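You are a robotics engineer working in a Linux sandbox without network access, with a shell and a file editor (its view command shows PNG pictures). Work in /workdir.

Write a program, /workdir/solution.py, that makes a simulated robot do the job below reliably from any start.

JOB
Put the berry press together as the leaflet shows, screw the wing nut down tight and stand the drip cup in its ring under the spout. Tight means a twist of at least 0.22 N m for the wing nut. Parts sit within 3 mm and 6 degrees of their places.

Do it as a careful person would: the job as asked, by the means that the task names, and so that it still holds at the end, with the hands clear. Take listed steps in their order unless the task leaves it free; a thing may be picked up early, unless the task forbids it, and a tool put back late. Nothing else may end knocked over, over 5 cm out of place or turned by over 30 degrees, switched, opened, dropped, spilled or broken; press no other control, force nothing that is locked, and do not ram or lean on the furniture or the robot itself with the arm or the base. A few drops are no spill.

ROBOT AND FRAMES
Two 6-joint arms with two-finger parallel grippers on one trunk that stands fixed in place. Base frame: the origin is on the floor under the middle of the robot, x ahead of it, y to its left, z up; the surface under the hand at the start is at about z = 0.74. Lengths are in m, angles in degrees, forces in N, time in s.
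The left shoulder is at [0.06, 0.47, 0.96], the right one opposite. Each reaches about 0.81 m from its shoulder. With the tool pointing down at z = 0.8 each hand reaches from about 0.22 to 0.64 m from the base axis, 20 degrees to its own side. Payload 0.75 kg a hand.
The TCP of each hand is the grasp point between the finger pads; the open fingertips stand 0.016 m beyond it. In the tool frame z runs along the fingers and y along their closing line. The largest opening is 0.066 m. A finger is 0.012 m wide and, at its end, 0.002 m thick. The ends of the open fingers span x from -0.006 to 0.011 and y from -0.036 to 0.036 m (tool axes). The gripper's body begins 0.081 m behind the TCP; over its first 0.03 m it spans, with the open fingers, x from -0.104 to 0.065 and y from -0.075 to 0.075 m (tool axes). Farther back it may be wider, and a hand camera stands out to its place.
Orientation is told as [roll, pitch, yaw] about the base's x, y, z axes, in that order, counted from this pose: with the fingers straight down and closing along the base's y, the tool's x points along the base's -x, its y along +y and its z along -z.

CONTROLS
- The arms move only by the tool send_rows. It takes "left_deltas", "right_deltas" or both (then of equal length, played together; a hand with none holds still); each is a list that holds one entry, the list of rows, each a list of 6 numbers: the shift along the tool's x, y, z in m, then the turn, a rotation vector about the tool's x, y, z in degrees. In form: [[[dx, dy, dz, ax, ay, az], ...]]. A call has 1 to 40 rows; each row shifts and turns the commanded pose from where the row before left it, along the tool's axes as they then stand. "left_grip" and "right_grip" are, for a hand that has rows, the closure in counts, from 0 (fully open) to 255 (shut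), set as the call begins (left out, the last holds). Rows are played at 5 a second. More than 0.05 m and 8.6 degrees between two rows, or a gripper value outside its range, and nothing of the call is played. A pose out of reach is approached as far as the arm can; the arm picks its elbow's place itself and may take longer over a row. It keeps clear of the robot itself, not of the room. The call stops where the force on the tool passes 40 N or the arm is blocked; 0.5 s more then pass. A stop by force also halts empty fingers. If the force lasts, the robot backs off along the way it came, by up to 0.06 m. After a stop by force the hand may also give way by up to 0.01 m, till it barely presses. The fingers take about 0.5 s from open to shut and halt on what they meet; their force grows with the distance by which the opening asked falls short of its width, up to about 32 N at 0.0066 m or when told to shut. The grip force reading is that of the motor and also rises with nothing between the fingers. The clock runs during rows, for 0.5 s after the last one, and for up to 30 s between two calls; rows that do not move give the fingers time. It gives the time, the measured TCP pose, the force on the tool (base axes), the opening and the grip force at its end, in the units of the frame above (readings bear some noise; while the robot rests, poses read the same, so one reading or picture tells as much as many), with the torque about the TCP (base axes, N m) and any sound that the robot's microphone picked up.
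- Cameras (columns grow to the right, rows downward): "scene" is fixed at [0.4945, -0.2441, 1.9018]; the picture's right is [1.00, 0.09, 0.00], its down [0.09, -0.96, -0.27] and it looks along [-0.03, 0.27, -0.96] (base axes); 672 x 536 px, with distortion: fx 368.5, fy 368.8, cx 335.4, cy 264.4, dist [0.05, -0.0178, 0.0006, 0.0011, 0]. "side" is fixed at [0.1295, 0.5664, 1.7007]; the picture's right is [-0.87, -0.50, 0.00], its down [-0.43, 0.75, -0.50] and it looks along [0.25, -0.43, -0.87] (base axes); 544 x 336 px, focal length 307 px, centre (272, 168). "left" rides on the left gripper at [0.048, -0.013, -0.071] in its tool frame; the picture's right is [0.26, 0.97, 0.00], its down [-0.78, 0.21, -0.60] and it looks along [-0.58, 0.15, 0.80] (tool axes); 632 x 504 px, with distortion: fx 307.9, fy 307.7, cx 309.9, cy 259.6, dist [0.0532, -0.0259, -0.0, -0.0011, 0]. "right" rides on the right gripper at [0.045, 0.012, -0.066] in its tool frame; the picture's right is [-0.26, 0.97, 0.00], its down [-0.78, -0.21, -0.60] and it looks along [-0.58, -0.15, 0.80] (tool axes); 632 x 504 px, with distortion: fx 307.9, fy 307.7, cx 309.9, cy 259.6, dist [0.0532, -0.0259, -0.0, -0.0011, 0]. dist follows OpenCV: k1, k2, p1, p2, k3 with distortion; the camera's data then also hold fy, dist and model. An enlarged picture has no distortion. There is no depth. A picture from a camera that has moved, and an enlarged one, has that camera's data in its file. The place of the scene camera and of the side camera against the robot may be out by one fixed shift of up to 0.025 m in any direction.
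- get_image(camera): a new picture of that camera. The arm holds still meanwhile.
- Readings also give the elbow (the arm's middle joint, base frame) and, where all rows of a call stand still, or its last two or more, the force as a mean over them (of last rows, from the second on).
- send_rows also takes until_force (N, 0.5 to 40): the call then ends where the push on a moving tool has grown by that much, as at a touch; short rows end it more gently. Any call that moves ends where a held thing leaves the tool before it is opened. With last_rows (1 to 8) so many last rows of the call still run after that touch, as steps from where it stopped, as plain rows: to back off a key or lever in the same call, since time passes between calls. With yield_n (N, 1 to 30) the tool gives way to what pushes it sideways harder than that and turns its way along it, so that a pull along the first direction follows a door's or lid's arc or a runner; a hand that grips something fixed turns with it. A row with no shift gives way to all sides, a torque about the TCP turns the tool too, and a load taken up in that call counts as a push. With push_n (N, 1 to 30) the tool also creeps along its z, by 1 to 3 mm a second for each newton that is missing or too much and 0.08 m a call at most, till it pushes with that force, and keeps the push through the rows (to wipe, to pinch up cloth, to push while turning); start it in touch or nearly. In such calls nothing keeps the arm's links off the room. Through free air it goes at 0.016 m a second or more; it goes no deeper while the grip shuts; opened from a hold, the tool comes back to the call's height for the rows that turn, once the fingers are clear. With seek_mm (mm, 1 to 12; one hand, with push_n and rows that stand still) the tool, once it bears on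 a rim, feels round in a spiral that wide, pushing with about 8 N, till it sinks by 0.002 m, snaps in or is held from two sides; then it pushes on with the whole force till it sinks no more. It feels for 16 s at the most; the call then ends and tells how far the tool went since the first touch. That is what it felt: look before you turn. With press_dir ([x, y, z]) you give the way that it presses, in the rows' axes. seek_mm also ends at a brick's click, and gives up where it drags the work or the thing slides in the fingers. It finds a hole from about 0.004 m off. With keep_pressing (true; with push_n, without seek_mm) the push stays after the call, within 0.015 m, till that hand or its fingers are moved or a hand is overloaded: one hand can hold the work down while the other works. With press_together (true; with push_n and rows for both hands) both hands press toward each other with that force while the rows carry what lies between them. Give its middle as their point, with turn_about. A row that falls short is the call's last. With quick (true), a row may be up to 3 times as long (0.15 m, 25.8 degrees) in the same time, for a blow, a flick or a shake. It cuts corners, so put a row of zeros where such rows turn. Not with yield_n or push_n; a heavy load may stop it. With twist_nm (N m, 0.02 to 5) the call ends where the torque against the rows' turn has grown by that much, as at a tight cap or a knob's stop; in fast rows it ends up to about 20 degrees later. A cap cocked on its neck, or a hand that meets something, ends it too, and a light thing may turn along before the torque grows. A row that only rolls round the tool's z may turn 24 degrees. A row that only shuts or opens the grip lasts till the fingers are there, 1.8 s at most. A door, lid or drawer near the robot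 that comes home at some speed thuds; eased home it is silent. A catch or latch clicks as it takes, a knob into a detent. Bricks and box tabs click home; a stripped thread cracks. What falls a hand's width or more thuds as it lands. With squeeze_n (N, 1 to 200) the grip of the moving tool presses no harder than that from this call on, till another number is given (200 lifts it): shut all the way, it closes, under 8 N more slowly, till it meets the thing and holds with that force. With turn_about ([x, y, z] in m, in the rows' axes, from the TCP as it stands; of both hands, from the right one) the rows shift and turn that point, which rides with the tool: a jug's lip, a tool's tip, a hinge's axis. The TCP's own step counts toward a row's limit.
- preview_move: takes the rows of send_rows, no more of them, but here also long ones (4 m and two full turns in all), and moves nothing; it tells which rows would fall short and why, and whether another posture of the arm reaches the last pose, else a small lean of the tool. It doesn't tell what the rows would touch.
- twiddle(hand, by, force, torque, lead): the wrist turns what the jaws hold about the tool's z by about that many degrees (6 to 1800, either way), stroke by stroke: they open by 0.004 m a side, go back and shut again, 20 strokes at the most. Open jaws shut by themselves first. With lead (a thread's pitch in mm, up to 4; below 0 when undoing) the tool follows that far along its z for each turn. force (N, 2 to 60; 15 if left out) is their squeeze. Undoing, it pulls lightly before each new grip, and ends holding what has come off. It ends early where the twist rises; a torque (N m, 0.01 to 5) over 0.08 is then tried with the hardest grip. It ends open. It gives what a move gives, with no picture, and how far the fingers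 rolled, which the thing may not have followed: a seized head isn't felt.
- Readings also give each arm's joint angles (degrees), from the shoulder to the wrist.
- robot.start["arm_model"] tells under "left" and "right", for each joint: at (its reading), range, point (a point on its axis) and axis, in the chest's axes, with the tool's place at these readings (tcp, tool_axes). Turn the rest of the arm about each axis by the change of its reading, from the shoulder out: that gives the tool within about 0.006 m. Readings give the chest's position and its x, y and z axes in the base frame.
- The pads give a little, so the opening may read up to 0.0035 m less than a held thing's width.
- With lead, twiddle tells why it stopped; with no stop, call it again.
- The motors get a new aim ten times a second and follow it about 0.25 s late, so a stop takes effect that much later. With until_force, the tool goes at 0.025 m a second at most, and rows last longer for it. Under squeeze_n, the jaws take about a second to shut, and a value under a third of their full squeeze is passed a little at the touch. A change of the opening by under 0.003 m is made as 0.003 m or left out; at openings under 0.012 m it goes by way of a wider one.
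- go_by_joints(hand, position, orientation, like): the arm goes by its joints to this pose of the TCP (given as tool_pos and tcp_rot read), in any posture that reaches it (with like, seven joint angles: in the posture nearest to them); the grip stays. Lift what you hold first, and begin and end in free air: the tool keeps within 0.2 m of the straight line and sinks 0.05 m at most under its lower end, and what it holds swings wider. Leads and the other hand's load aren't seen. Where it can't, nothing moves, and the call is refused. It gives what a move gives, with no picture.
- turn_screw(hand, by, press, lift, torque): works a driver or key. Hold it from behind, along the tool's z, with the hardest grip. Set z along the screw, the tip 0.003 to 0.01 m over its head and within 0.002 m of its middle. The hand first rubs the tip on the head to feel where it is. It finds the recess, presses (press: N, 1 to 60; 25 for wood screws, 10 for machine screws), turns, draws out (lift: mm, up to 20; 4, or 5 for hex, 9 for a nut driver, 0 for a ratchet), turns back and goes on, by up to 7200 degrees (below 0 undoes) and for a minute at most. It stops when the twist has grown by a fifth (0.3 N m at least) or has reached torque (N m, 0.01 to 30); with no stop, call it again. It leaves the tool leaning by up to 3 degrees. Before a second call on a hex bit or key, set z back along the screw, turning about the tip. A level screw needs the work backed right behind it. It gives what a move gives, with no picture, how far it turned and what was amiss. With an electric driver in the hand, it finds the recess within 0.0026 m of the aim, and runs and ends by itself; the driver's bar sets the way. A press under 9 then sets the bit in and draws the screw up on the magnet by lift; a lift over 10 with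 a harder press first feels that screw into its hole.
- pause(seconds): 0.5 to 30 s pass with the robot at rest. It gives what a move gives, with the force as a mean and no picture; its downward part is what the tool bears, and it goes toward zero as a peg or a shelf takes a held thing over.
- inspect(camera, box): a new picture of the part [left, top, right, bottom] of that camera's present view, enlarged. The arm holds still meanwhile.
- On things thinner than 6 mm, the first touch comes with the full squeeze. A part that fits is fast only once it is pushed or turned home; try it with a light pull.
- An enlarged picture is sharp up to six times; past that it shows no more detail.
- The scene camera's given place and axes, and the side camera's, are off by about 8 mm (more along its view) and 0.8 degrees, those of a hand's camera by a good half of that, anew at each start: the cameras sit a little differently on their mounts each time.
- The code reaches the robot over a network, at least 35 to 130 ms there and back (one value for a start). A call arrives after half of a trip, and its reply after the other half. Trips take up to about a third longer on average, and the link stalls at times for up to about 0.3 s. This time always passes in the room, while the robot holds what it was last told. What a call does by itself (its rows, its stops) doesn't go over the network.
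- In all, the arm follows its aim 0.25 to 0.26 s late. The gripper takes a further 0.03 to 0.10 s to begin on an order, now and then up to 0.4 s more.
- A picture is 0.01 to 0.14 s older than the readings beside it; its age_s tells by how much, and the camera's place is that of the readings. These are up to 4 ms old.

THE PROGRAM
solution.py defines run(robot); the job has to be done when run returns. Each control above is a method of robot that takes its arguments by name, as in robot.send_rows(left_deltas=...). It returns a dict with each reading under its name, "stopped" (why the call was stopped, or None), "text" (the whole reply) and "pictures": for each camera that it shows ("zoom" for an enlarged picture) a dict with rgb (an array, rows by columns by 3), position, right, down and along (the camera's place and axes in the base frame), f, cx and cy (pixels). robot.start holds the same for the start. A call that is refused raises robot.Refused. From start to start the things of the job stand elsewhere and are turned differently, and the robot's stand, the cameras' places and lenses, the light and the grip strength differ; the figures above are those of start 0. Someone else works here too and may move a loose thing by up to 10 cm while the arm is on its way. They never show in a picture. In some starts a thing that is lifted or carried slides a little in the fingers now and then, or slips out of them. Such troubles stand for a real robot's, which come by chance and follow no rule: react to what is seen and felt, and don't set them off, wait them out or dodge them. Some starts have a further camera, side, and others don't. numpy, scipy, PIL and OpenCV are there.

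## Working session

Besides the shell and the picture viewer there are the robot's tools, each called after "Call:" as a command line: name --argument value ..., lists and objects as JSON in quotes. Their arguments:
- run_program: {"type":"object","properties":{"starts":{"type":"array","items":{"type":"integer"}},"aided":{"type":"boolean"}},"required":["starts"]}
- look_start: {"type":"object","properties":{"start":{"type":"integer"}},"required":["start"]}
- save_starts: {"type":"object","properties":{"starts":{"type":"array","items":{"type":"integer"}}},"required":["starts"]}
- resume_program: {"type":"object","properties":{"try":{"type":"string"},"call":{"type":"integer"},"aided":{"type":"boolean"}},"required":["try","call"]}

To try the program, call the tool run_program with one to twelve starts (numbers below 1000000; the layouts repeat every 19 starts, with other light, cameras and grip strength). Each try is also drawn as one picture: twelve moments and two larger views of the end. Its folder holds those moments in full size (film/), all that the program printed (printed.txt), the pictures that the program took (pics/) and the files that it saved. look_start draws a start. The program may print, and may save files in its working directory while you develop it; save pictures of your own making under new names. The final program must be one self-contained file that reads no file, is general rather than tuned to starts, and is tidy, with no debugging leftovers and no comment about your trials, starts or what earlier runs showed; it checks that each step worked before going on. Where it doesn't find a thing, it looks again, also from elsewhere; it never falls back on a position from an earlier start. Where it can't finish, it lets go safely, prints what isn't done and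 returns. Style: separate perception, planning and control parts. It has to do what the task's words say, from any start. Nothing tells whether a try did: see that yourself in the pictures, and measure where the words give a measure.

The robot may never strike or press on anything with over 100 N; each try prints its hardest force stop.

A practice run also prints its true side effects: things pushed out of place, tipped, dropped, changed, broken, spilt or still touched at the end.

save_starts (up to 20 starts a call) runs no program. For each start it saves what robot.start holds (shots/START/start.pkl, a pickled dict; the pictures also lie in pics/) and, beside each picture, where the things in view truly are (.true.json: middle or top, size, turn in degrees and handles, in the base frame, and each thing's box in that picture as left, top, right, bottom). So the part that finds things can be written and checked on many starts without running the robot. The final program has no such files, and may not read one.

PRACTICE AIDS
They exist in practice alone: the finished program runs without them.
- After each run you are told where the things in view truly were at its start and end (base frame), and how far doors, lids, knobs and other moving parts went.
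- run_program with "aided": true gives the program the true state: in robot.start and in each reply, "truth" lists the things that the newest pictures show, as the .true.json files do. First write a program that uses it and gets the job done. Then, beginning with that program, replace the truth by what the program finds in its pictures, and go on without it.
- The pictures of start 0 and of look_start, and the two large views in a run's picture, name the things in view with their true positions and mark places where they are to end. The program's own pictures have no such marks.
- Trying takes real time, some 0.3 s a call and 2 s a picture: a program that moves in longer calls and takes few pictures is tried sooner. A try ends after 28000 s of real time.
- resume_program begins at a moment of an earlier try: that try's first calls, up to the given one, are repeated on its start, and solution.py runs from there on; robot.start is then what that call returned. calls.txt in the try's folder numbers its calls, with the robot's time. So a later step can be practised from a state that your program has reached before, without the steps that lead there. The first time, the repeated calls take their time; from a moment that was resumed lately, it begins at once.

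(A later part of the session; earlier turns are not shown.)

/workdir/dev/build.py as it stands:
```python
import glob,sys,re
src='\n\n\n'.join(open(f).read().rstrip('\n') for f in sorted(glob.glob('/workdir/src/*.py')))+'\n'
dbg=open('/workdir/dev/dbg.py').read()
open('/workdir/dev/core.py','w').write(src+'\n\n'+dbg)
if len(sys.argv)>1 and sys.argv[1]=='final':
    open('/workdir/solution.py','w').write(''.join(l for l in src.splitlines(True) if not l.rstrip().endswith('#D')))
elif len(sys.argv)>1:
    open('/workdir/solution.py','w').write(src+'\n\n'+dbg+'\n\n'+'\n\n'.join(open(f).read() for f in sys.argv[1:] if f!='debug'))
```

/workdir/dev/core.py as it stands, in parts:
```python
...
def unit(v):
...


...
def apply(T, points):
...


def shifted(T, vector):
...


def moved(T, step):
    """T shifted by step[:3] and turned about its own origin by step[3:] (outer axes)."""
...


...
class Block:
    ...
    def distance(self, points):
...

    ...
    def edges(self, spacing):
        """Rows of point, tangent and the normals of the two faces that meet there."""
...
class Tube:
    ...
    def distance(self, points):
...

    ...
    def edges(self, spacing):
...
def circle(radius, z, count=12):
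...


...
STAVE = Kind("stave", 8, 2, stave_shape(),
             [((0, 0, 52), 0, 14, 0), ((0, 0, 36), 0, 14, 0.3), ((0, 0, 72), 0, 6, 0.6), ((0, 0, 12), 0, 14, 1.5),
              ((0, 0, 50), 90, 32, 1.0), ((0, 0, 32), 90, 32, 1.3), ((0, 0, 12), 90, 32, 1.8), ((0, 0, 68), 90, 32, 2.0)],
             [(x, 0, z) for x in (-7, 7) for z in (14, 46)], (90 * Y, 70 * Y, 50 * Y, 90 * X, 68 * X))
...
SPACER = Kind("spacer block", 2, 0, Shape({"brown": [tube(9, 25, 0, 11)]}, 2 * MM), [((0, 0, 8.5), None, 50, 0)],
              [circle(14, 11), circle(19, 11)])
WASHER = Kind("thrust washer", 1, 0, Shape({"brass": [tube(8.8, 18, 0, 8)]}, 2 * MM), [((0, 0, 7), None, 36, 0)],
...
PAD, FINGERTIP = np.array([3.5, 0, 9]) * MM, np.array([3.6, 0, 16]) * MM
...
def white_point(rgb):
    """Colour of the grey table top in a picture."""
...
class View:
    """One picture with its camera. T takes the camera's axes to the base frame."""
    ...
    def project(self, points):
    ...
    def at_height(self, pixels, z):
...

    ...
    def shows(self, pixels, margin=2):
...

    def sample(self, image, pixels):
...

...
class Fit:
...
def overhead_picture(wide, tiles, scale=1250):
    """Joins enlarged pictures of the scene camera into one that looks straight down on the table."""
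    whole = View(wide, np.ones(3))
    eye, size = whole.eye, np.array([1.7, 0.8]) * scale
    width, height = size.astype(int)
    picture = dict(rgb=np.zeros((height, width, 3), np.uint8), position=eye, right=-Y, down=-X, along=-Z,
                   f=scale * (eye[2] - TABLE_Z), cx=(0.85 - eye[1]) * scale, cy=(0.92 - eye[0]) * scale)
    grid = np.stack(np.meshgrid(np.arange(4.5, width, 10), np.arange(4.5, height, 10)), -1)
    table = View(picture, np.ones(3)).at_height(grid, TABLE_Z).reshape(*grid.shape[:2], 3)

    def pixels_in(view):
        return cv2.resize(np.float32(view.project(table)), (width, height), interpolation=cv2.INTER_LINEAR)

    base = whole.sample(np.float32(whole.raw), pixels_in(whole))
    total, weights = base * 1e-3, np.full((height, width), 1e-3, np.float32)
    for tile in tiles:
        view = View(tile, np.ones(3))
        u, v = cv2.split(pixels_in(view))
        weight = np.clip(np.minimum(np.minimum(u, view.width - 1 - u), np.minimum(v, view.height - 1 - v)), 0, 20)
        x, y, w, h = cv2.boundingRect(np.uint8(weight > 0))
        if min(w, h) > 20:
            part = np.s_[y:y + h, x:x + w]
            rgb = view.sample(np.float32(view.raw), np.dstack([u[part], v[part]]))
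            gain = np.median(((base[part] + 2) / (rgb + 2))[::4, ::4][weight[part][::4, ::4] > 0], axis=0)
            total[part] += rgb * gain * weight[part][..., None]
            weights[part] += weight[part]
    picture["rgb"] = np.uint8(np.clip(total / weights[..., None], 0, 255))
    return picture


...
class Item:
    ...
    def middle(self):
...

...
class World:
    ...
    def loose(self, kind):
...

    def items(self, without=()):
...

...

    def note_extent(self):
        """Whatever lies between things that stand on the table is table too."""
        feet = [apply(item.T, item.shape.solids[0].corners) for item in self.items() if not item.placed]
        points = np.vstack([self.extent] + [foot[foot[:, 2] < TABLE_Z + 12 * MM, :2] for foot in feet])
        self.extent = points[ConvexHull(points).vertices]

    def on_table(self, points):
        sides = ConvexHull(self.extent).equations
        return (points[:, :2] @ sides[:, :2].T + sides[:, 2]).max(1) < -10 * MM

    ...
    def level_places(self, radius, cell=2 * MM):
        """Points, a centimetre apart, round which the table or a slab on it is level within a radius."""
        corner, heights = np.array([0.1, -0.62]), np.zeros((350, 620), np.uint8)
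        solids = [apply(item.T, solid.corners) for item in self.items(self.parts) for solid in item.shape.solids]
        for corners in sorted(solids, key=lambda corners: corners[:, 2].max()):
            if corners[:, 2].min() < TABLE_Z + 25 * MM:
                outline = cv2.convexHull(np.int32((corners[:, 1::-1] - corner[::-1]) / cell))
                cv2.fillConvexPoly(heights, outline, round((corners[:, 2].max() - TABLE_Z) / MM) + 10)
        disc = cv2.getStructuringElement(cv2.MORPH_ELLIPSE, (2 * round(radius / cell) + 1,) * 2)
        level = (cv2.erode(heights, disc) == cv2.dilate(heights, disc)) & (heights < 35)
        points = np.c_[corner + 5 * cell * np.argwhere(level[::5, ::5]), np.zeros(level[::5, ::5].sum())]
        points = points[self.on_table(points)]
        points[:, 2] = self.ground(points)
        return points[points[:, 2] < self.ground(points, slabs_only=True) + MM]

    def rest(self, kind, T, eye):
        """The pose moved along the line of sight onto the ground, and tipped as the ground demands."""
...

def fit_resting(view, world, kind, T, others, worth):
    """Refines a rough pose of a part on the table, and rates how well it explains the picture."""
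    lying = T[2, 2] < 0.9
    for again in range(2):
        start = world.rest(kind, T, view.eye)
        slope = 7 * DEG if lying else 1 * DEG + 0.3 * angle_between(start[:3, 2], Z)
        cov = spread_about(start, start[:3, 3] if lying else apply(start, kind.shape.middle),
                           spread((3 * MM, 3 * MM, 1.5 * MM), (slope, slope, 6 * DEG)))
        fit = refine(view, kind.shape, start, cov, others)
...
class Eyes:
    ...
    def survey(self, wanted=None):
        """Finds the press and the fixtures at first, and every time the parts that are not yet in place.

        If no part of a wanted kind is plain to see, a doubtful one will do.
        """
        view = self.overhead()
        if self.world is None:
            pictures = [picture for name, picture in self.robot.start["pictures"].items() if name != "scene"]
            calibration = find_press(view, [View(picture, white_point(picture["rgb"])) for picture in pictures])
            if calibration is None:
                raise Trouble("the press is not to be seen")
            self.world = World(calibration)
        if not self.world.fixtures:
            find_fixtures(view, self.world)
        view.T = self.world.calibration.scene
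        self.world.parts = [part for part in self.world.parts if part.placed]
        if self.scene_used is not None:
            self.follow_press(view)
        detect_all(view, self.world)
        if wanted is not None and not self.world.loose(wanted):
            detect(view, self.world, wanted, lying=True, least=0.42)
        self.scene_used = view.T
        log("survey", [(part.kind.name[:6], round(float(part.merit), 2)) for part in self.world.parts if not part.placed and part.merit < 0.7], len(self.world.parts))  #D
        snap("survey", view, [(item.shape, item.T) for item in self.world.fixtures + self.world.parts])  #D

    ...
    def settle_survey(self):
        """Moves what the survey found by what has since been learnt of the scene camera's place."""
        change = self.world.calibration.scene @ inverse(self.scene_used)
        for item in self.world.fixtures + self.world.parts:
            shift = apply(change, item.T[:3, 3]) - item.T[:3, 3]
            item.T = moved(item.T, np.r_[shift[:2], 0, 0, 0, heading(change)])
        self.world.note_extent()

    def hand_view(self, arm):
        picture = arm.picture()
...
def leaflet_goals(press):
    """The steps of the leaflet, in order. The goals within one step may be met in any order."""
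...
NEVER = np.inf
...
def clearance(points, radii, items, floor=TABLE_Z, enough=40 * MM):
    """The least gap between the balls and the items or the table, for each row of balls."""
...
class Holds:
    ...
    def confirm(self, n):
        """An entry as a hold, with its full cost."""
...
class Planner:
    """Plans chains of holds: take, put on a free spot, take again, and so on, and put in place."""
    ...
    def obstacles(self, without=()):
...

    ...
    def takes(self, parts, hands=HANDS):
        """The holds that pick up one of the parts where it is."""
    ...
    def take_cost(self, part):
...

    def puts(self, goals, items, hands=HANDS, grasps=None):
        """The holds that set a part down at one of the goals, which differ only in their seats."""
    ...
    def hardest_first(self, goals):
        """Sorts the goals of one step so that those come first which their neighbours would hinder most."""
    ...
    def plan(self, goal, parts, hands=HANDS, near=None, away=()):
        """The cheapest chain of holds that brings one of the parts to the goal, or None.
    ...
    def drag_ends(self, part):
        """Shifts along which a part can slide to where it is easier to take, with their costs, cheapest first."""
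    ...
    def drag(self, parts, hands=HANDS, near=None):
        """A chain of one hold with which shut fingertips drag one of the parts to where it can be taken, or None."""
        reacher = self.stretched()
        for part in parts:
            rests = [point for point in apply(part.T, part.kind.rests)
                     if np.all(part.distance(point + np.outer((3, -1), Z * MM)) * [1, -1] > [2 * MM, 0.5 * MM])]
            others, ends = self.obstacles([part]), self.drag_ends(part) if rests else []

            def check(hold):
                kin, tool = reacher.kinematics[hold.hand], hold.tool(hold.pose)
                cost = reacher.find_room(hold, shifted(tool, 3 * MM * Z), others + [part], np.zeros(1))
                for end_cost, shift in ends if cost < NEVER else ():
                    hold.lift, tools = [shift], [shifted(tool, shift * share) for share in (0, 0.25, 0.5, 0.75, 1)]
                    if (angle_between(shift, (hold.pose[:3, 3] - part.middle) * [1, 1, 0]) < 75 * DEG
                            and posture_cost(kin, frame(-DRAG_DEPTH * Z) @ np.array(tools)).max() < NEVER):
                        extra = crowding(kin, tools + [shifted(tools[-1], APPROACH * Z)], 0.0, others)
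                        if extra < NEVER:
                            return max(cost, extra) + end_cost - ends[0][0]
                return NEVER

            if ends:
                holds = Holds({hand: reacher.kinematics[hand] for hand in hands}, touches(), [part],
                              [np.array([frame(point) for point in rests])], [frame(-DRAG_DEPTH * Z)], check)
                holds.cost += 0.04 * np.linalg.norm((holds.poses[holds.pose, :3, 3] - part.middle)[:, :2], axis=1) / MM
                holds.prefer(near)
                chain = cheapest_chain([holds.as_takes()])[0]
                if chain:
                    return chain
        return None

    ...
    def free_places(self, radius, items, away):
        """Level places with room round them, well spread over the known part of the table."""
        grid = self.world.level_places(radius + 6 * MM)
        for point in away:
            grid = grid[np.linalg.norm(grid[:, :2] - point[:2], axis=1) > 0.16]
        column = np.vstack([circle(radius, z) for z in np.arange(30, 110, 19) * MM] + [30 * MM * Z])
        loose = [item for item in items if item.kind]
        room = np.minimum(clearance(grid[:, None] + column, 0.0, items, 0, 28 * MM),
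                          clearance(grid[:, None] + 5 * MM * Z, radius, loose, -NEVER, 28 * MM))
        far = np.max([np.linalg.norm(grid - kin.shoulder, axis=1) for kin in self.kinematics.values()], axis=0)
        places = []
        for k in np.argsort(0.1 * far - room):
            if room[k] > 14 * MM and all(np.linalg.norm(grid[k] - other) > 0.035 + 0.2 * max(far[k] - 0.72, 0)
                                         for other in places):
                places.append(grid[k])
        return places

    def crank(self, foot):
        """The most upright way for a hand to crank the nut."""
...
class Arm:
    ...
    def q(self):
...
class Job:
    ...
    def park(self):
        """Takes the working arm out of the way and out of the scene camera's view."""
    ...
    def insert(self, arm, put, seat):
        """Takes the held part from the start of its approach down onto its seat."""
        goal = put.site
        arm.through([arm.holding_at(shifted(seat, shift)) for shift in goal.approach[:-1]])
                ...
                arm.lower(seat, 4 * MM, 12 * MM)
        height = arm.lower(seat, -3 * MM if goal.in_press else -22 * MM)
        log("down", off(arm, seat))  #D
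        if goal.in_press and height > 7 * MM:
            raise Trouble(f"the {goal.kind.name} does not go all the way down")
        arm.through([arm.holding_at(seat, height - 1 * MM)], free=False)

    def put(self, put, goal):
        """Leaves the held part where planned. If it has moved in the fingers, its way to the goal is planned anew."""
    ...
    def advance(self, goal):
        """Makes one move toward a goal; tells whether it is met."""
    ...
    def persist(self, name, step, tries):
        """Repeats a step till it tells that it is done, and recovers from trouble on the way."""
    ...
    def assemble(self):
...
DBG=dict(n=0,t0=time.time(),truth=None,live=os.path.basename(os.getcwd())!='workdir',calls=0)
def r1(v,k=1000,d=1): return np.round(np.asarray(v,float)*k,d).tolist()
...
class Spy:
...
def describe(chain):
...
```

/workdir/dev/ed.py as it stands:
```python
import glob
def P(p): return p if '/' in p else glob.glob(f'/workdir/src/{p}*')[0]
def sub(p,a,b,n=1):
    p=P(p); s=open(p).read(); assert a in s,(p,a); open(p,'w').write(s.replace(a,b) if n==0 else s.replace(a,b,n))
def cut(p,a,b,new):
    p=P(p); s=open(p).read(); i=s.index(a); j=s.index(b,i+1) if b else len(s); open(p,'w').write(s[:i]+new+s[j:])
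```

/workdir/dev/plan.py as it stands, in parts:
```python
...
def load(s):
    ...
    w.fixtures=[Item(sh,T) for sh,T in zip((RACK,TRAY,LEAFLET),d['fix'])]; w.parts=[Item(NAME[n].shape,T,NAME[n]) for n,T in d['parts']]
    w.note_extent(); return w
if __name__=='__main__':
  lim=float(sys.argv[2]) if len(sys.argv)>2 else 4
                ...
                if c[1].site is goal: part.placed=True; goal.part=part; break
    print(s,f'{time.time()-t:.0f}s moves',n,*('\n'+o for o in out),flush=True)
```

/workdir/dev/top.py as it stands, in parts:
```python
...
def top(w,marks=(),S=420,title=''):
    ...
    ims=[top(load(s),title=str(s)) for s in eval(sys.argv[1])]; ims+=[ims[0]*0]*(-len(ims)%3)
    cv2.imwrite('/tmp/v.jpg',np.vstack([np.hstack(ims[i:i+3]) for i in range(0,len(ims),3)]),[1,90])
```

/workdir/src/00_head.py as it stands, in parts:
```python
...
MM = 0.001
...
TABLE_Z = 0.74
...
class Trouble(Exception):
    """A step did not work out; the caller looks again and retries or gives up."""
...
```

```bash
cd /workdir && export OMP_NUM_THREADS=1 && cat > dev/dry.py <<'E'
# dry run of the job's planning logic; argv: seeds (layout = seed % 19; seeds >= 19 shuffle some parts), cost limit
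import sys; sys.path.insert(0,'dev')
from plan import *
import core
core.log=lambda *a:None
class Dry(Job):
    def __init__(s,w,lim):
        s.world,s.planner,s.active,s.tight,s.drags=w,Planner(w,KIN),None,False,0; s.out=[]; s.n=0; s.lim=lim
    def prepare(s):
        s.goals=[g for step in leaflet_goals(s.world.press) for g in s.planner.hardest_first(step)]; return True
    def approach(s,plan,parts):
        t=time.time(); c=plan(parts); t=time.time()-t
        if c and (max(h.cost for h in c)>s.lim or len(c)>4 or c[0].width==0 or t>15 or getattr(plan,'keywords',{}).get('away',()) is not () and len(plan.keywords['away'])): s.out.append(f'{parts[0].kind.name[:6]} '+describe(c)[:150]+f' {t:.0f}s')
        return c
    def pick(s,take): s.part=take.site
    def put(s,put,goal):
        s.n+=1; s.part.T=put.pose; s.part.placed=put.site.in_press; put.site.part=s.part
    def drag(s,h): h.site.T=shifted(h.site.T,h.lift[0])
    def survey(s,wanted=None): pass
    def tighten(s,nut): s.planner.crank(nut.T[:3,3]); return True
def shuffle(w,seed):
    r=np.random.default_rng(seed)
    for part in r.choice(w.parts,6,replace=False):
        if part.T[2,2]<.9: continue
        for _ in range(30):
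            T=moved(part.T,np.r_[r.uniform(.04,.1)*unit(np.r_[r.standard_normal(2),0]),0,0,r.uniform(-.6,.6)])
            if not(.23<T[0,3]<.72 and abs(T[1,3])<.68): continue
            T=w.rest(part.kind,T,T[:3,3]+9*Z); p=apply(T,part.kind.points); p[:,2]=np.maximum(p[:,2],p[:,2].min()+.004)
            if T[2,2]>.99 and clearance(p,0.,w.items([part]))>.003 and min((q.distance(T[None,:3,3]+.004*Z)[0] for q in w.parts if q is not part))>part.kind.radius*.5 and min(np.linalg.norm((T[:3,3]-k.shoulder)[:2]) for k in KIN.values())<.73: part.T=T; break
if __name__=='__main__':
  for s in eval(sys.argv[1]):
    w=load(s%19); t=time.time()
    if s>=19: shuffle(w,s)
    j=Dry(w,float(sys.argv[2])); res='ok'
    try: j.assemble()
    except Trouble as e: res=f'FAIL {e} {[(q.kind.name[:6],r1(q.middle[:2],100,0)) for q in w.loose(next(g for g in j.goals if g.part is None).kind)]}'
    print(s,res,f'{time.time()-t:.0f}s moves',j.n,*('\n   '+o for o in j.out),flush=True)
E
cat > dev/pa.sh <<'E'
export OMP_NUM_THREADS=1; cd /workdir; python3 dev/build.py
(timeout ${T:-570} python3 dev/dry.py "list($1)[::2]" $2 > /tmp/p1 2>&1 & timeout ${T:-570} python3 dev/dry.py "list($1)[1::2]" $2 > /tmp/p2 2>&1; wait); cat /tmp/p1 /tmp/p2
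E
python3 - <<'E'
import sys; sys.path.insert(0,'dev')
from ed import *
sub('20','[circle(14, 11), circle(19, 11)]','[circle(14, 11), circle(20, 11)]')
E
bash dev/pa.sh "range(19)" 5
```

```text
/workdir/dev/dry.py:13: SyntaxWarning: "is not" with 'tuple' literal. Did you mean "!="?
  if c and (max(h.cost for h in c)>s.lim or len(c)>4 or c[0].width==0 or t>15 or getattr(plan,'keywords',{}).get('away',()) is not () and len(plan.keywords['away'])): s.out.append(f'{parts[0].kind.name[:6]} '+describe(c)[:150]+f' {t:.0f}s')
Traceback (most recent call last):
  File "/workdir/dev/dry.py", line 35, in <module>
    try: j.assemble()
         ~~~~~~~~~~^^
  File "/workdir/dev/core.py", line 2615, in assemble
    self.persist(goal.name, functools.partial(self.advance, goal), 20)
    ~~~~~~~~~~~~^^^^^^^^^^^^^^^^^^^^^^^^^^^^^^^^^^^^^^^^^^^^^^^^^^^^^^
  File "/workdir/dev/core.py", line 2598, in persist
    if step():
       ~~~~^^
  File "/workdir/dev/core.py", line 2559, in advance
    parts = self.find(goal.kind)
  File "/workdir/dev/core.py", line 2544, in find
    for arm, point in itertools.product(self.arms.values(), SEARCH_POINTS):
                                        ^^^^^^^^^
AttributeError: 'Dry' object has no attribute 'arms'
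/workdir/dev/dry.py:13: SyntaxWarning: "is not" with 'tuple' literal. Did you mean "!="?
  if c and (max(h.cost for h in c)>s.lim or len(c)>4 or c[0].width==0 or t>15 or getattr(plan,'keywords',{}).get('away',()) is not () and len(plan.keywords['away'])): s.out.append(f'{parts[0].kind.name[:6]} '+describe(c)[:150]+f' {t:.0f}s')
Traceback (most recent call last):
  File "/workdir/dev/dry.py", line 35, in <module>
    try: j.assemble()
         ~~~~~~~~~~^^
  File "/workdir/dev/core.py", line 2615, in assemble
    self.persist(goal.name, functools.partial(self.advance, goal), 20)
    ~~~~~~~~~~~~^^^^^^^^^^^^^^^^^^^^^^^^^^^^^^^^^^^^^^^^^^^^^^^^^^^^^^
  File "/workdir/dev/core.py", line 2598, in persist
    if step():
       ~~~~^^
  File "/workdir/dev/core.py", line 2559, in advance
    parts = self.find(goal.kind)
  File "/workdir/dev/core.py", line 2544, in find
    for arm, point in itertools.product(self.arms.values(), SEARCH_POINTS):
                                        ^^^^^^^^^
AttributeError: 'Dry' object has no attribute 'arms'
```

```bash
cd /workdir && sed -i "s/ or getattr(plan,'keywords',{}).get('away',()) is not () and len(plan.keywords\['away'\]))/ or len(getattr(plan,'keywords',{}).get('away',())))/; s/s.out=\[\]; s.n=0/s.arms={}; s.out=[]; s.n=0/" dev/dry.py && bash dev/pa.sh "range(19)" 5 2>&1 | cut -c1-175
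```

```text
0 ok 7s moves 17
2 ok 13s moves 17
4 ok 11s moves 16 
   spacer DRAG at[61,3]:l 2.8 r14 t-40 by[31.0, 74.0] 7s
6 ok 3s moves 16
8 ok 3s moves 16
10 ok 7s moves 17
12 ok 3s moves 16
14 ok 5s moves 16 
   spacer DRAG at[62,1]:r 1.8 r14 t45 by[-15.0, -37.0] 3s
16 ok 8s moves 18 
   spacer DRAG at[64,6]:l 1.7 r14 t35 by[-40.0, 0.0] 2s
18 ok 3s moves 16 
   wing n DRAG at[76,-33]:r 1.3 r11 t40 by[-40.0, 0.0] 0s
1 ok 3s moves 16
3 ok 14s moves 18 
   stave at[32,16]:l 3.0 w32z12 t-31 o54 up > lie[28,60]:l 1.4 w32z12 t-30 o47 > lie[28,60]:l 1.2 w32z50 t-30 o47 > spot[27,54]:l 1.5 w32z50 t60 o47 > spot[27, 9s
5 ok 8s moves 21 
   drip c at[63,7]:l 1.2 w54z24 t-35 o66 > spot[52,60]:l 0.7 w54z24 t-35 o66 > spot[52,60]:l 0.0 w54z24 t-5 o66 > drip :l 0.0 w54z24 t-5 o66 1s
stave 7: no stave can be brought to its place
7 ok 24s moves 18 
   stave DRAG at[61,14]:l 0.6 r7 t25 by[-15.0, -37.0] 0s 
   stave DRAG at[59,11]:l 1.0 r7 t30 by[-0.0, -40.0] 0s 
   stave DRAG at[59,7]:l 1.1 r7 t35 by[-15.0, -37.0] 1s 
   stave DRAG at[58,3]:l 1.8 r7 t40 by[-15.0, -37.0] 1s
9 ok 3s moves 17
11 ok 5s moves 19
13 ok 3s moves 16
15 ok 3s moves 16
17 ok 4s moves 18
```

```bash
cd /workdir && export OMP_NUM_THREADS=1 && cat > dev/t2.py <<'E'
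import sys; sys.path.insert(0,'dev')
from dry import *
from top import top
w=load(7); j=Dry(w,0); j.prepare()
for g in j.goals:
    if g.name=='stave 7': break
    while not j.advance(g): pass
P=j.planner; parts=w.loose(STAVE); items=P.obstacles(parts)
print([(r1(q.middle,100,0),r1(q.T[:3,2],1,2),r1(q.T[:3,0],1,2)) for q in parts], g.name,[x.name for x in j.goals[1:9]])
def ok(H): 
    hs=[H.confirm(n) for n in range(len(H.cost))]; return [h for h in hs if h.cost<NEVER]
def summ(hs): 
    d={}
    for h in hs: d.setdefault((h.hand[0],round(h.width*1000),round(apply(h.grasp,PAD)[2]*1000)),set()).add(round(math.degrees(math.atan2(h.grasp[0 if h.width>.02 else 1,2],-h.grasp[2,2]))))
    return {k:sorted(v) for k,v in d.items()}
print('takes',summ(ok(P.takes(parts)))); print('puts',summ(ok(P.puts([g],items))))
a=P.free_places(STAVE.radius,items,()); b=P.free_places(42*MM,items,()); print(len(a),len(b))
cv2.imwrite('/tmp/v.jpg',np.hstack([top(w,a,500),top(w,b,500)]))
E
python3 dev/t2.py | sed 's/np.float64//g'
```

```text
[([61.0, 14.0, 75.0], [0.47, -0.88, 0.01], [0.02, 0.0, -1.0]), ([52.0, 7.0, 75.0], [-0.29, -0.96, 0.01], [0.0, -0.01, -1.0])] stave 7 ['stave 2', 'stave 4', 'stave 3', 'stave 8', 'stave 1', 'stave 5', 'stave 7', 'stave 6']
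takes {('l', 32, 50): [-128, -120, -112, 112, 120, 128, 135], ('l', 32, 32): [-128, -120, -112, -105, -98, 98, 105, 112, 120, 128, 135], ('l', 32, 12): [-128, -120, -112, -105, -98, 98, 105, 112, 120, 128, 135], ('l', 32, 68): [-128, -120, -112, 112, 120, 128, 135]}
puts {('l', 14, 52): [-38, -30, -23, 15, 23, 30, 38], ('l', 14, 36): [-30, 23], ('l', 6, 72): [-68, -60, -53, -45, -38, -30, -23, -15, -7, 0, 7, 15, 23, 30, 38, 45, 53, 60, 68], ('l', 32, 50): [-45, -38, -30, 38, 45, 53, 60, 68], ('l', 32, 32): [-45, -38, -30, 38, 45, 53, 60, 68], ('l', 32, 68): [-53, -45, -38, -30, 30, 38, 45, 53, 60, 68], ('r', 14, 52): [-30, -23, 15, 23], ('r', 6, 72): [-53, -45, -38, -30, -23, -15, -7, 0, 7, 15, 23, 30, 38, 45], ('r', 32, 50): [-45, -38, -30, 38, 45, 53, 60, 68], ('r', 32, 32): [-45, -38, -30, 38, 45, 53, 60, 68], ('r', 32, 68): [-53, -45, -38, -30, 30, 38, 45, 53, 60, 68]}
48 11
```

View /tmp/v.jpg

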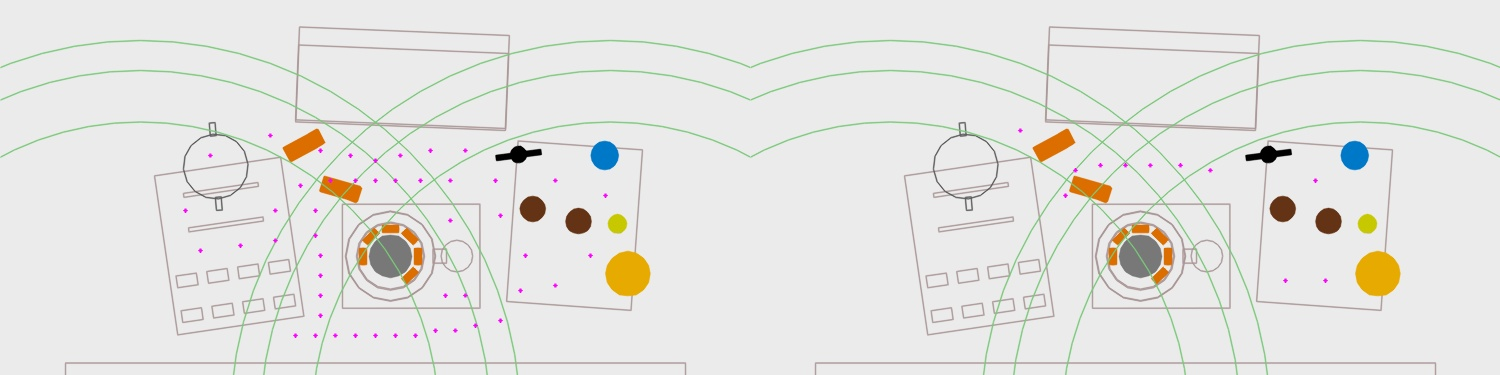

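```bash
cd /workdir && export OMP_NUM_THREADS=1 && python3 - <<'E'
import sys; sys.path.insert(0,'dev')
from ed import *
sub('37','''def fit_resting(''','''def bare_table(view, world):
    """Points of the smooth grey surface that reaches in between the things, kept well inside its edges."""
    log = np.log(cv2.resize(view.rgb, None, fx=0.25, fy=0.25, interpolation=cv2.INTER_AREA) + 0.03)
    rough = cv2.morphologyEx(log, cv2.MORPH_GRADIENT, np.ones((3, 3))).max(2)
    plain = (np.abs(np.diff(log, axis=2)).max(2) < 0.08) & (np.abs(log[..., 1]) < 0.5) & (rough < 0.06)
    _, labels = cv2.connectedComponents(cv2.erode(np.uint8(plain), np.ones((9, 9))))
    cells = np.argwhere(labels)[::7]
    points, labels = view.at_height(4.0 * cells[:, ::-1], TABLE_Z), labels[tuple(cells.T)]
    return points[np.isin(labels, labels[world.on_table(points, 40 * MM)]), :2]


def fit_resting(''')
sub('36','''    def note_extent(self):
        """Whatever lies between things that stand on the table is table too."""''','''    def note_extent(self, points=np.zeros((0, 2))):
        """Whatever lies between things that stand on the table, or between points of it, is table too."""''')
sub('36','np.vstack([self.extent] + [foot','np.vstack([self.extent, points] + [foot')
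sub('36','''    def on_table(self, points):''','''    def on_table(self, points, margin=10 * MM):''')
sub('36','.max(1) < -10 * MM','.max(1) < -margin')
sub('36','points = points[self.on_table(points)]','points = points[self.on_table(points, radius)]')
sub('38','''        self.scene_used = view.T
''','''        if self.scene_used is None:
            self.world.note_extent()
            self.world.note_extent(bare_table(view, self.world))
        self.scene_used = view.T
''')
sub('38','''        self.world.note_extent()

    def hand_view''','''        self.world.extent = apply(change, np.insert(self.world.extent, 2, TABLE_Z, axis=1))[:, :2]

    def hand_view''')
E
python3 dev/build.py; cat > dev/t.py <<'E'
from remos import *
from plan import load
ims=[]
for s in range(19):
    p,truth,wide=pickle.load(open(f'dev/mos{s}.pkl','rb')); v=View(p,white_point(p['rgb'][250:750,400:1700]))
    w=load(s); w.note_extent(bare_table(v,w))
    d=pickle.load(open(f'dev/world{s}.pkl','rb')); d['extent']=w.extent; pickle.dump(d,open(f'dev/world{s}.pkl','wb'))
    im=p['rgb'][:,:,::-1].copy(); cv2.polylines(im,[np.int32(v.project(np.insert(w.extent,2,TABLE_Z,axis=1)))],True,(0,255,0),8)
    ims.append(cv2.resize(im,(400,188),interpolation=cv2.INTER_AREA))
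ims.append(ims[0]*0); cv2.imwrite('/tmp/v.jpg',np.vstack([np.hstack(ims[i:i+4]) for i in range(0,20,4)]))
E
python3 dev/t.py; sed -i "s/w.note_extent(); return w/w.note_extent(d.get('extent',np.zeros((0,2)))); return w/" dev/plan.py
```

```text
(no output)
```

View /tmp/v.jpg

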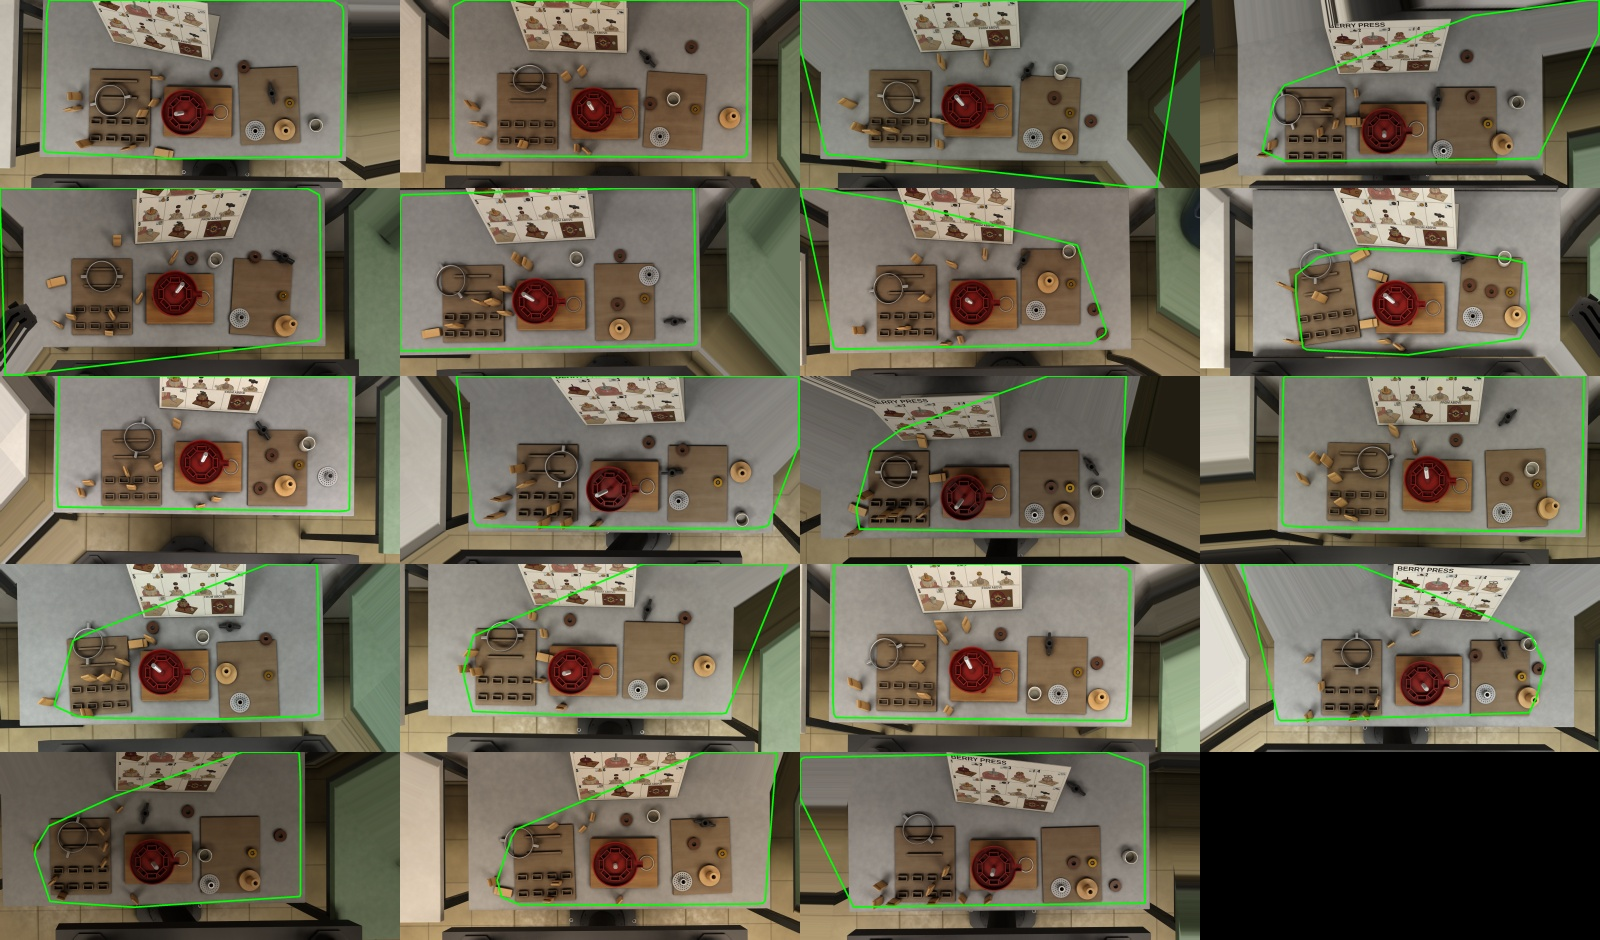

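```bash
cd /workdir && export OMP_NUM_THREADS=1 && python3 - <<'E'
import sys; sys.path.insert(0,'dev')
from ed import *
sub('32','''    base = whole.sample(np.float32(whole.raw), pixels_in(whole))
''','''    base = cv2.remap(np.float32(whole.raw), pixels_in(whole), None, cv2.INTER_LINEAR)
''')
sub('37','''    _, labels = cv2.connectedComponents(cv2.erode(np.uint8(plain), np.ones((9, 9))))
    cells = np.argwhere(labels)[::7]
''','''    _, labels = cv2.connectedComponents(cv2.erode(np.uint8(plain), np.ones((2, 2))), connectivity=4)
    cells = np.argwhere(cv2.erode(np.uint8(plain), np.ones((7, 7))))[::5]
''')
sub('37','world.on_table(points, 40 * MM)','world.on_table(points, 25 * MM)')
E
python3 dev/build.py; python3 - <<'E'
s=open('/workdir/dev/t.py').read()
s=s.replace("w=load(s);","""wv=View(wide,1); g=np.stack(np.meshgrid(np.arange(0,v.width,5.),np.arange(0,v.height,5.)),-1); m=wv.shows(wv.project(v.at_height(g,TABLE_Z)),0).reshape(g.shape[:2]); m=cv2.resize(np.uint8(m),(v.width,v.height)); v.rgb*=m[...,None]; p['rgb']=p['rgb']*m[...,None]
    w=load(s); w.extent=np.zeros((0,2)); w.note_extent();""")
open('/workdir/dev/t.py','w').write(s)
E
python3 dev/t.py
```

```text
(no output)
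```

View /tmp/v.jpg

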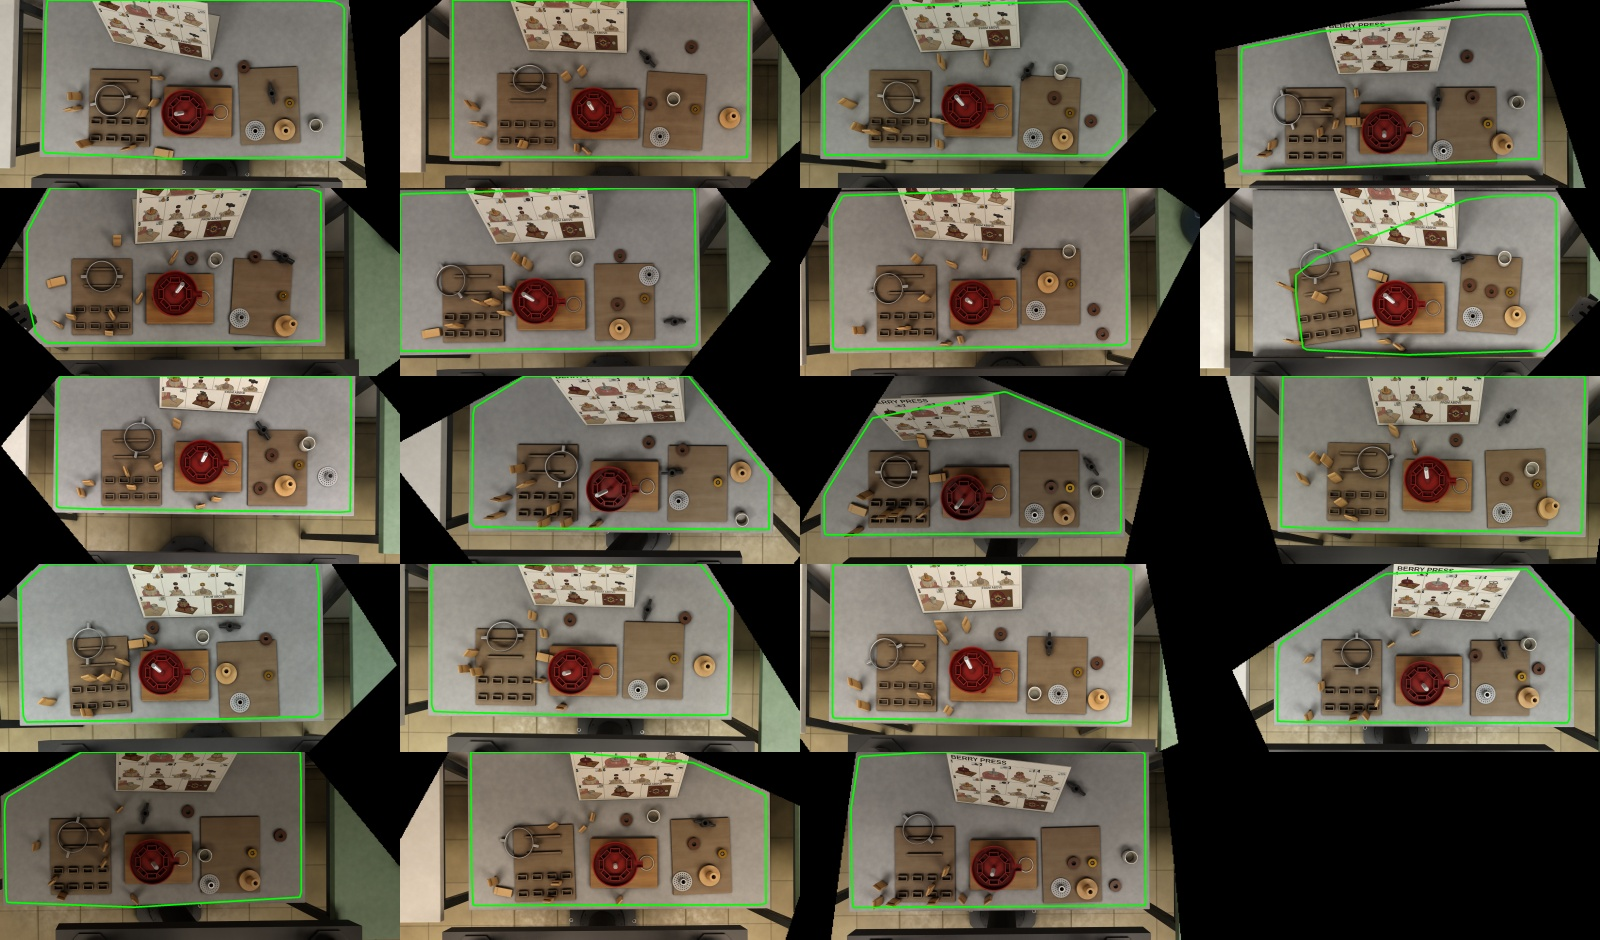

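```bash
cd /workdir && export OMP_NUM_THREADS=1 && python3 - <<'E'
import sys; sys.path.insert(0,'dev')
from ed import *
sub('37','world.on_table(points, 25 * MM)','world.on_table(points, -20 * MM)')
sub('42','''        grid = self.world.level_places(radius + 6 * MM)
''','''        grid = self.world.level_places(radius + 6 * MM)
        reaches = np.array([np.linalg.norm((grid - kin.shoulder)[:, :2], axis=1) for kin in self.kinematics.values()])
        grid = grid[(reaches.min(0) > 0.22) & (reaches.min(0) < 0.64)]
''')
sub('60','''            raise Trouble(f"the {goal.kind.name} does not go all the way down")
''','''            raise Trouble(f"the {goal.kind.name} does not go all the way down")
        if height < -15 * MM:
            raise Trouble(f"nothing bears the {goal.kind.name} there")
''')
sub('60','-3 * MM if goal.in_press else -22 * MM','-3 * MM if goal.in_press else -24 * MM')
sub('42','''            others, ends = self.obstacles([part]), self.drag_ends(part) if rests else []
''','''            others, ends = self.obstacles([part]), self.drag_ends(part) if rests and self.take_cost(part) > 3 else []
''')
E
python3 dev/build.py; python3 dev/t.py; bash dev/pa.sh "range(19)" 5 2>&1 | cut -c1-175
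```

```text
0 ok 7s moves 17
2 ok 14s moves 17
4 ok 12s moves 16 
   spacer DRAG at[61,3]:l 2.8 r14 t-40 by[31.0, 74.0] 8s
6 ok 3s moves 16
8 ok 3s moves 16
10 ok 7s moves 17
12 ok 4s moves 16
14 ok 5s moves 16 
   spacer DRAG at[62,1]:r 1.8 r14 t45 by[-15.0, -37.0] 3s
16 ok 6s moves 18 
   spacer DRAG at[64,6]:l 1.7 r14 t35 by[-40.0, 0.0] 2s
18 ok 2s moves 16 
   wing n DRAG at[76,-33]:r 1.3 r11 t40 by[-40.0, 0.0] 0s
1 ok 3s moves 16
3 ok 13s moves 17
5 ok 7s moves 21 
   drip c at[63,7]:l 1.2 w54z24 t-35 o66 > spot[27,10]:l 0.7 w54z24 t-35 o66 > spot[27,10]:l 0.0 w54z24 t-5 o66 > drip :l 0.0 w54z24 t-5 o66 1s
7 ok 17s moves 19
9 ok 5s moves 17
11 ok 8s moves 19
13 ok 4s moves 16
15 ok 5s moves 16
17 ok 7s moves 18
```

```bash
cd /workdir && cat > dev/e_ahead.py <<'E'
import traceback
def run(robot):
    DBG['keep']=True
    try:
        j=Job(Spy(robot)); j.persist("looking round", j.prepare, 3); j.persist("ahead", j.look_ahead, 4); j.park()
    except Exception: log(traceback.format_exc()); print('EXC')
E
python3 dev/build.py dev/e_ahead.py
```

```text
(no output)
```

Call:
run_program --starts '[14,16,18,5]'

```text
start 14: the program ran to its end; ended at 230 s after 111 calls; force stops 0; side effects: none; picture: runs/028_start14/film.png
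truly, at the start (base frame, m): sieve disc middle [0.367, -0.231, 0.759], turned 93.0 degrees; basket stave middle [0.464, 0.347, 0.787], turned 53.0 degrees; basket stave middle [0.344, 0.323, 0.787], turned -5.0 degrees; basket stave middle [0.391, 0.616, 0.779], turned -78.0 degrees; basket stave middle [0.64, 0.156, 0.779], turned -115.0 degrees; basket stave middle [0.302, 0.578, 0.779], turned -87.0 degrees; basket stave middle [0.588, 0.252, 0.779], turned 133.0 degrees; basket stave middle [0.289, 0.226, 0.779], turned 61.0 degrees; basket stave middle [0.634, 0.261, 0.779], turned -178.0 degrees; steel hoop middle [0.521, 0.501, 0.76], turned 114.0 degrees; press plate middle [0.348, -0.402, 0.77], turned -120.0 degrees; spacer block middle [0.619, 0.016, 0.745], turned -88.0 degrees; spacer block middle [0.502, -0.393, 0.745], turned -81.0 degrees; thrust washer middle [0.458, -0.31, 0.76], turned -90.0 degrees; drip cup middle [0.363, -0.131, 0.765], turned -27.0 degrees; wing nut middle [0.573, -0.188, 0.76], turned 0.0 degrees
truly, at the end (base frame, m): sieve disc middle [0.367, -0.231, 0.759], turned 93.0 degrees; basket stave middle [0.464, 0.347, 0.787], turned 53.0 degrees; basket stave middle [0.344, 0.323, 0.787], turned -5.0 degrees; basket stave middle [0.391, 0.616, 0.779], turned -78.0 degrees; basket stave middle [0.64, 0.156, 0.779], turned -115.0 degrees; basket stave middle [0.302, 0.578, 0.779], turned -87.0 degrees; basket stave middle [0.588, 0.252, 0.779], turned 133.0 degrees; basket stave middle [0.289, 0.226, 0.779], turned 61.0 degrees; basket stave middle [0.634, 0.261, 0.779], turned -178.0 degrees; steel hoop middle [0.521, 0.501, 0.76], turned 114.0 degrees; press plate middle [0.348, -0.402, 0.77], turned -120.0 degrees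; spacer block middle [0.613, 0.01, 0.745], turned -90.0 degrees; spacer block middle [0.502, -0.393, 0.745], turned -81.0 degrees; thrust washer middle [0.458, -0.31, 0.76], turned -90.0 degrees; drip cup middle [0.363, -0.131, 0.765], turned -27.0 degrees; wing nut middle [0.573, -0.188, 0.76], turned 0.0 degrees

start 16: the program ran to its end; ended at 216 s after 106 calls; force stops 0; side effects: none; picture: runs/028_start16/film.png
truly, at the start (base frame, m): sieve disc middle [0.327, -0.034, 0.759], turned 164.0 degrees; basket stave middle [0.5, 0.693, 0.779], turned -98.0 degrees; basket stave middle [0.275, 0.287, 0.779], turned -43.0 degrees; basket stave middle [0.293, 0.585, 0.787], turned -18.0 degrees; basket stave middle [0.495, 0.405, 0.787], turned 67.0 degrees; basket stave middle [0.357, 0.621, 0.787], turned -142.0 degrees; basket stave middle [0.43, 0.411, 0.787], turned -124.0 degrees; basket stave middle [0.559, 0.418, 0.787], turned 131.0 degrees; basket stave middle [0.647, 0.344, 0.779], turned -137.0 degrees; steel hoop middle [0.535, 0.539, 0.764], turned 164.0 degrees; press plate middle [0.343, -0.199, 0.778], turned -180.0 degrees; spacer block middle [0.633, 0.054, 0.745], turned -43.0 degrees; spacer block middle [0.528, -0.337, 0.745], turned -163.0 degrees; thrust washer middle [0.458, -0.21, 0.76], turned -90.0 degrees; drip cup middle [0.453, -0.007, 0.765], turned 18.0 degrees; wing nut middle [0.63, 0.236, 0.752], turned 166.0 degrees
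truly, at the end (base frame, m): sieve disc middle [0.327, -0.034, 0.759], turned 164.0 degrees; basket stave middle [0.5, 0.693, 0.779], turned -98.0 degrees; basket stave middle [0.275, 0.287, 0.779], turned -43.0 degrees; basket stave middle [0.293, 0.585, 0.787], turned -18.0 degrees; basket stave middle [0.495, 0.405, 0.787], turned 67.0 degrees; basket stave middle [0.357, 0.621, 0.787], turned -142.0 degrees; basket stave middle [0.43, 0.411, 0.787], turned -124.0 degrees; basket stave middle [0.559, 0.418, 0.787], turned 131.0 degrees; basket stave middle [0.647, 0.344, 0.779], turned -137.0 degrees; steel hoop middle [0.535, 0.539, 0.764], turned 164.0 degrees; press plate middle [0.343, -0.199, 0.778], turned -180.0 degrees; spacer block middle [0.662, 0.145, 0.745], turned -35.0 degrees; spacer block middle [0.528, -0.337, 0.745], turned -163.0 degrees; thrust washer middle [0.458, -0.21, 0.76], turned -90.0 degrees; drip cup middle [0.453, -0.007, 0.765], turned 18.0 degrees; wing nut middle [0.63, 0.236, 0.752], turned 166.0 degrees
ahead: the spacer block is not where it was

start 18: the program ran to its end; ended at 198 s after 98 calls; force stops 0; side effects: none; picture: runs/028_start18/film.png
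truly, at the start (base frame, m): sieve disc middle [0.337, -0.263, 0.759], turned -6.0 degrees; basket stave middle [0.296, 0.047, 0.779], turned -147.0 degrees; basket stave middle [0.293, 0.274, 0.787], turned 2.0 degrees; basket stave middle [0.344, 0.286, 0.787], turned 68.0 degrees; basket stave middle [0.291, 0.439, 0.787], turned 171.0 degrees; basket stave middle [0.359, 0.496, 0.779], turned 143.0 degrees; basket stave middle [0.42, 0.221, 0.787], turned 72.0 degrees; basket stave middle [0.289, 0.508, 0.779], turned 88.0 degrees; basket stave middle [0.301, 0.154, 0.779], turned -46.0 degrees; steel hoop middle [0.593, 0.341, 0.759], turned 48.0 degrees; press plate middle [0.334, -0.372, 0.778], turned -89.0 degrees; spacer block middle [0.342, -0.497, 0.745], turned -143.0 degrees; spacer block middle [0.443, -0.317, 0.753], turned -89.0 degrees; thrust washer middle [0.445, -0.395, 0.76], turned -89.0 degrees; drip cup middle [0.468, -0.555, 0.757], turned 167.0 degrees; wing nut middle [0.759, -0.33, 0.752], turned -126.0 degrees
truly, at the end (base frame, m): sieve disc middle [0.337, -0.263, 0.759], turned -6.0 degrees; basket stave middle [0.296, 0.047, 0.779], turned -147.0 degrees; basket stave middle [0.293, 0.274, 0.787], turned 2.0 degrees; basket stave middle [0.344, 0.286, 0.787], turned 68.0 degrees; basket stave middle [0.291, 0.439, 0.787], turned 171.0 degrees; basket stave middle [0.359, 0.496, 0.779], turned 143.0 degrees; basket stave middle [0.42, 0.221, 0.787], turned 72.0 degrees; basket stave middle [0.289, 0.508, 0.779], turned 88.0 degrees; basket stave middle [0.301, 0.154, 0.779], turned -46.0 degrees; steel hoop middle [0.593, 0.341, 0.759], turned 48.0 degrees; press plate middle [0.334, -0.372, 0.778], turned -89.0 degrees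; spacer block middle [0.342, -0.497, 0.745], turned -143.0 degrees; spacer block middle [0.443, -0.317, 0.753], turned -89.0 degrees; thrust washer middle [0.445, -0.395, 0.76], turned -89.0 degrees; drip cup middle [0.468, -0.555, 0.757], turned 167.0 degrees; wing nut middle [0.737, -0.323, 0.756], turned -91.0 degrees

start 5: the program ran to its end; ended at 192 s after 75 calls; force stops 0; side effects: none; picture: runs/028_start5/film.png
truly, at the start (base frame, m): sieve disc middle [0.557, -0.23, 0.759], turned 24.0 degrees; basket stave middle [0.502, 0.358, 0.779], turned 1.0 degrees; basket stave middle [0.447, 0.409, 0.787], turned -161.0 degrees; basket stave middle [0.445, 0.458, 0.787], turned 160.0 degrees; basket stave middle [0.353, 0.563, 0.787], turned -172.0 degrees; basket stave middle [0.327, 0.687, 0.747], turned -92.0 degrees; basket stave middle [0.624, 0.312, 0.779], turned -115.0 degrees; basket stave middle [0.603, 0.271, 0.779], turned -107.0 degrees; basket stave middle [0.403, 0.363, 0.779], turned 178.0 degrees; steel hoop middle [0.542, 0.591, 0.761], turned -146.0 degrees; press plate middle [0.331, -0.104, 0.778], turned -91.0 degrees; spacer block middle [0.643, -0.109, 0.745], turned 70.0 degrees; spacer block middle [0.436, -0.095, 0.753], turned 115.0 degrees; thrust washer middle [0.458, -0.21, 0.76], turned -90.0 degrees; drip cup middle [0.627, 0.071, 0.757], turned 112.0 degrees; wing nut middle [0.361, -0.335, 0.752], turned -91.0 degrees
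truly, at the end (base frame, m): sieve disc middle [0.557, -0.23, 0.759], turned 24.0 degrees; basket stave middle [0.502, 0.358, 0.779], turned 1.0 degrees; basket stave middle [0.447, 0.409, 0.787], turned -161.0 degrees; basket stave middle [0.445, 0.458, 0.787], turned 160.0 degrees; basket stave middle [0.353, 0.563, 0.787], turned -172.0 degrees; basket stave middle [0.327, 0.687, 0.747], turned -92.0 degrees; basket stave middle [0.624, 0.312, 0.779], turned -115.0 degrees; basket stave middle [0.603, 0.271, 0.779], turned -107.0 degrees; basket stave middle [0.403, 0.363, 0.779], turned 178.0 degrees; steel hoop middle [0.542, 0.592, 0.761], turned -146.0 degrees; press plate middle [0.331, -0.104, 0.778], turned -91.0 degrees; spacer block middle [0.643, -0.109, 0.745], turned 70.0 degrees; spacer block middle [0.436, -0.095, 0.753], turned 115.0 degrees; thrust washer middle [0.458, -0.21, 0.76], turned -90.0 degrees; drip cup middle [0.434, 0.582, 0.765], turned -36.0 degrees; wing nut middle [0.361, -0.335, 0.752], turned -91.0 degrees
```

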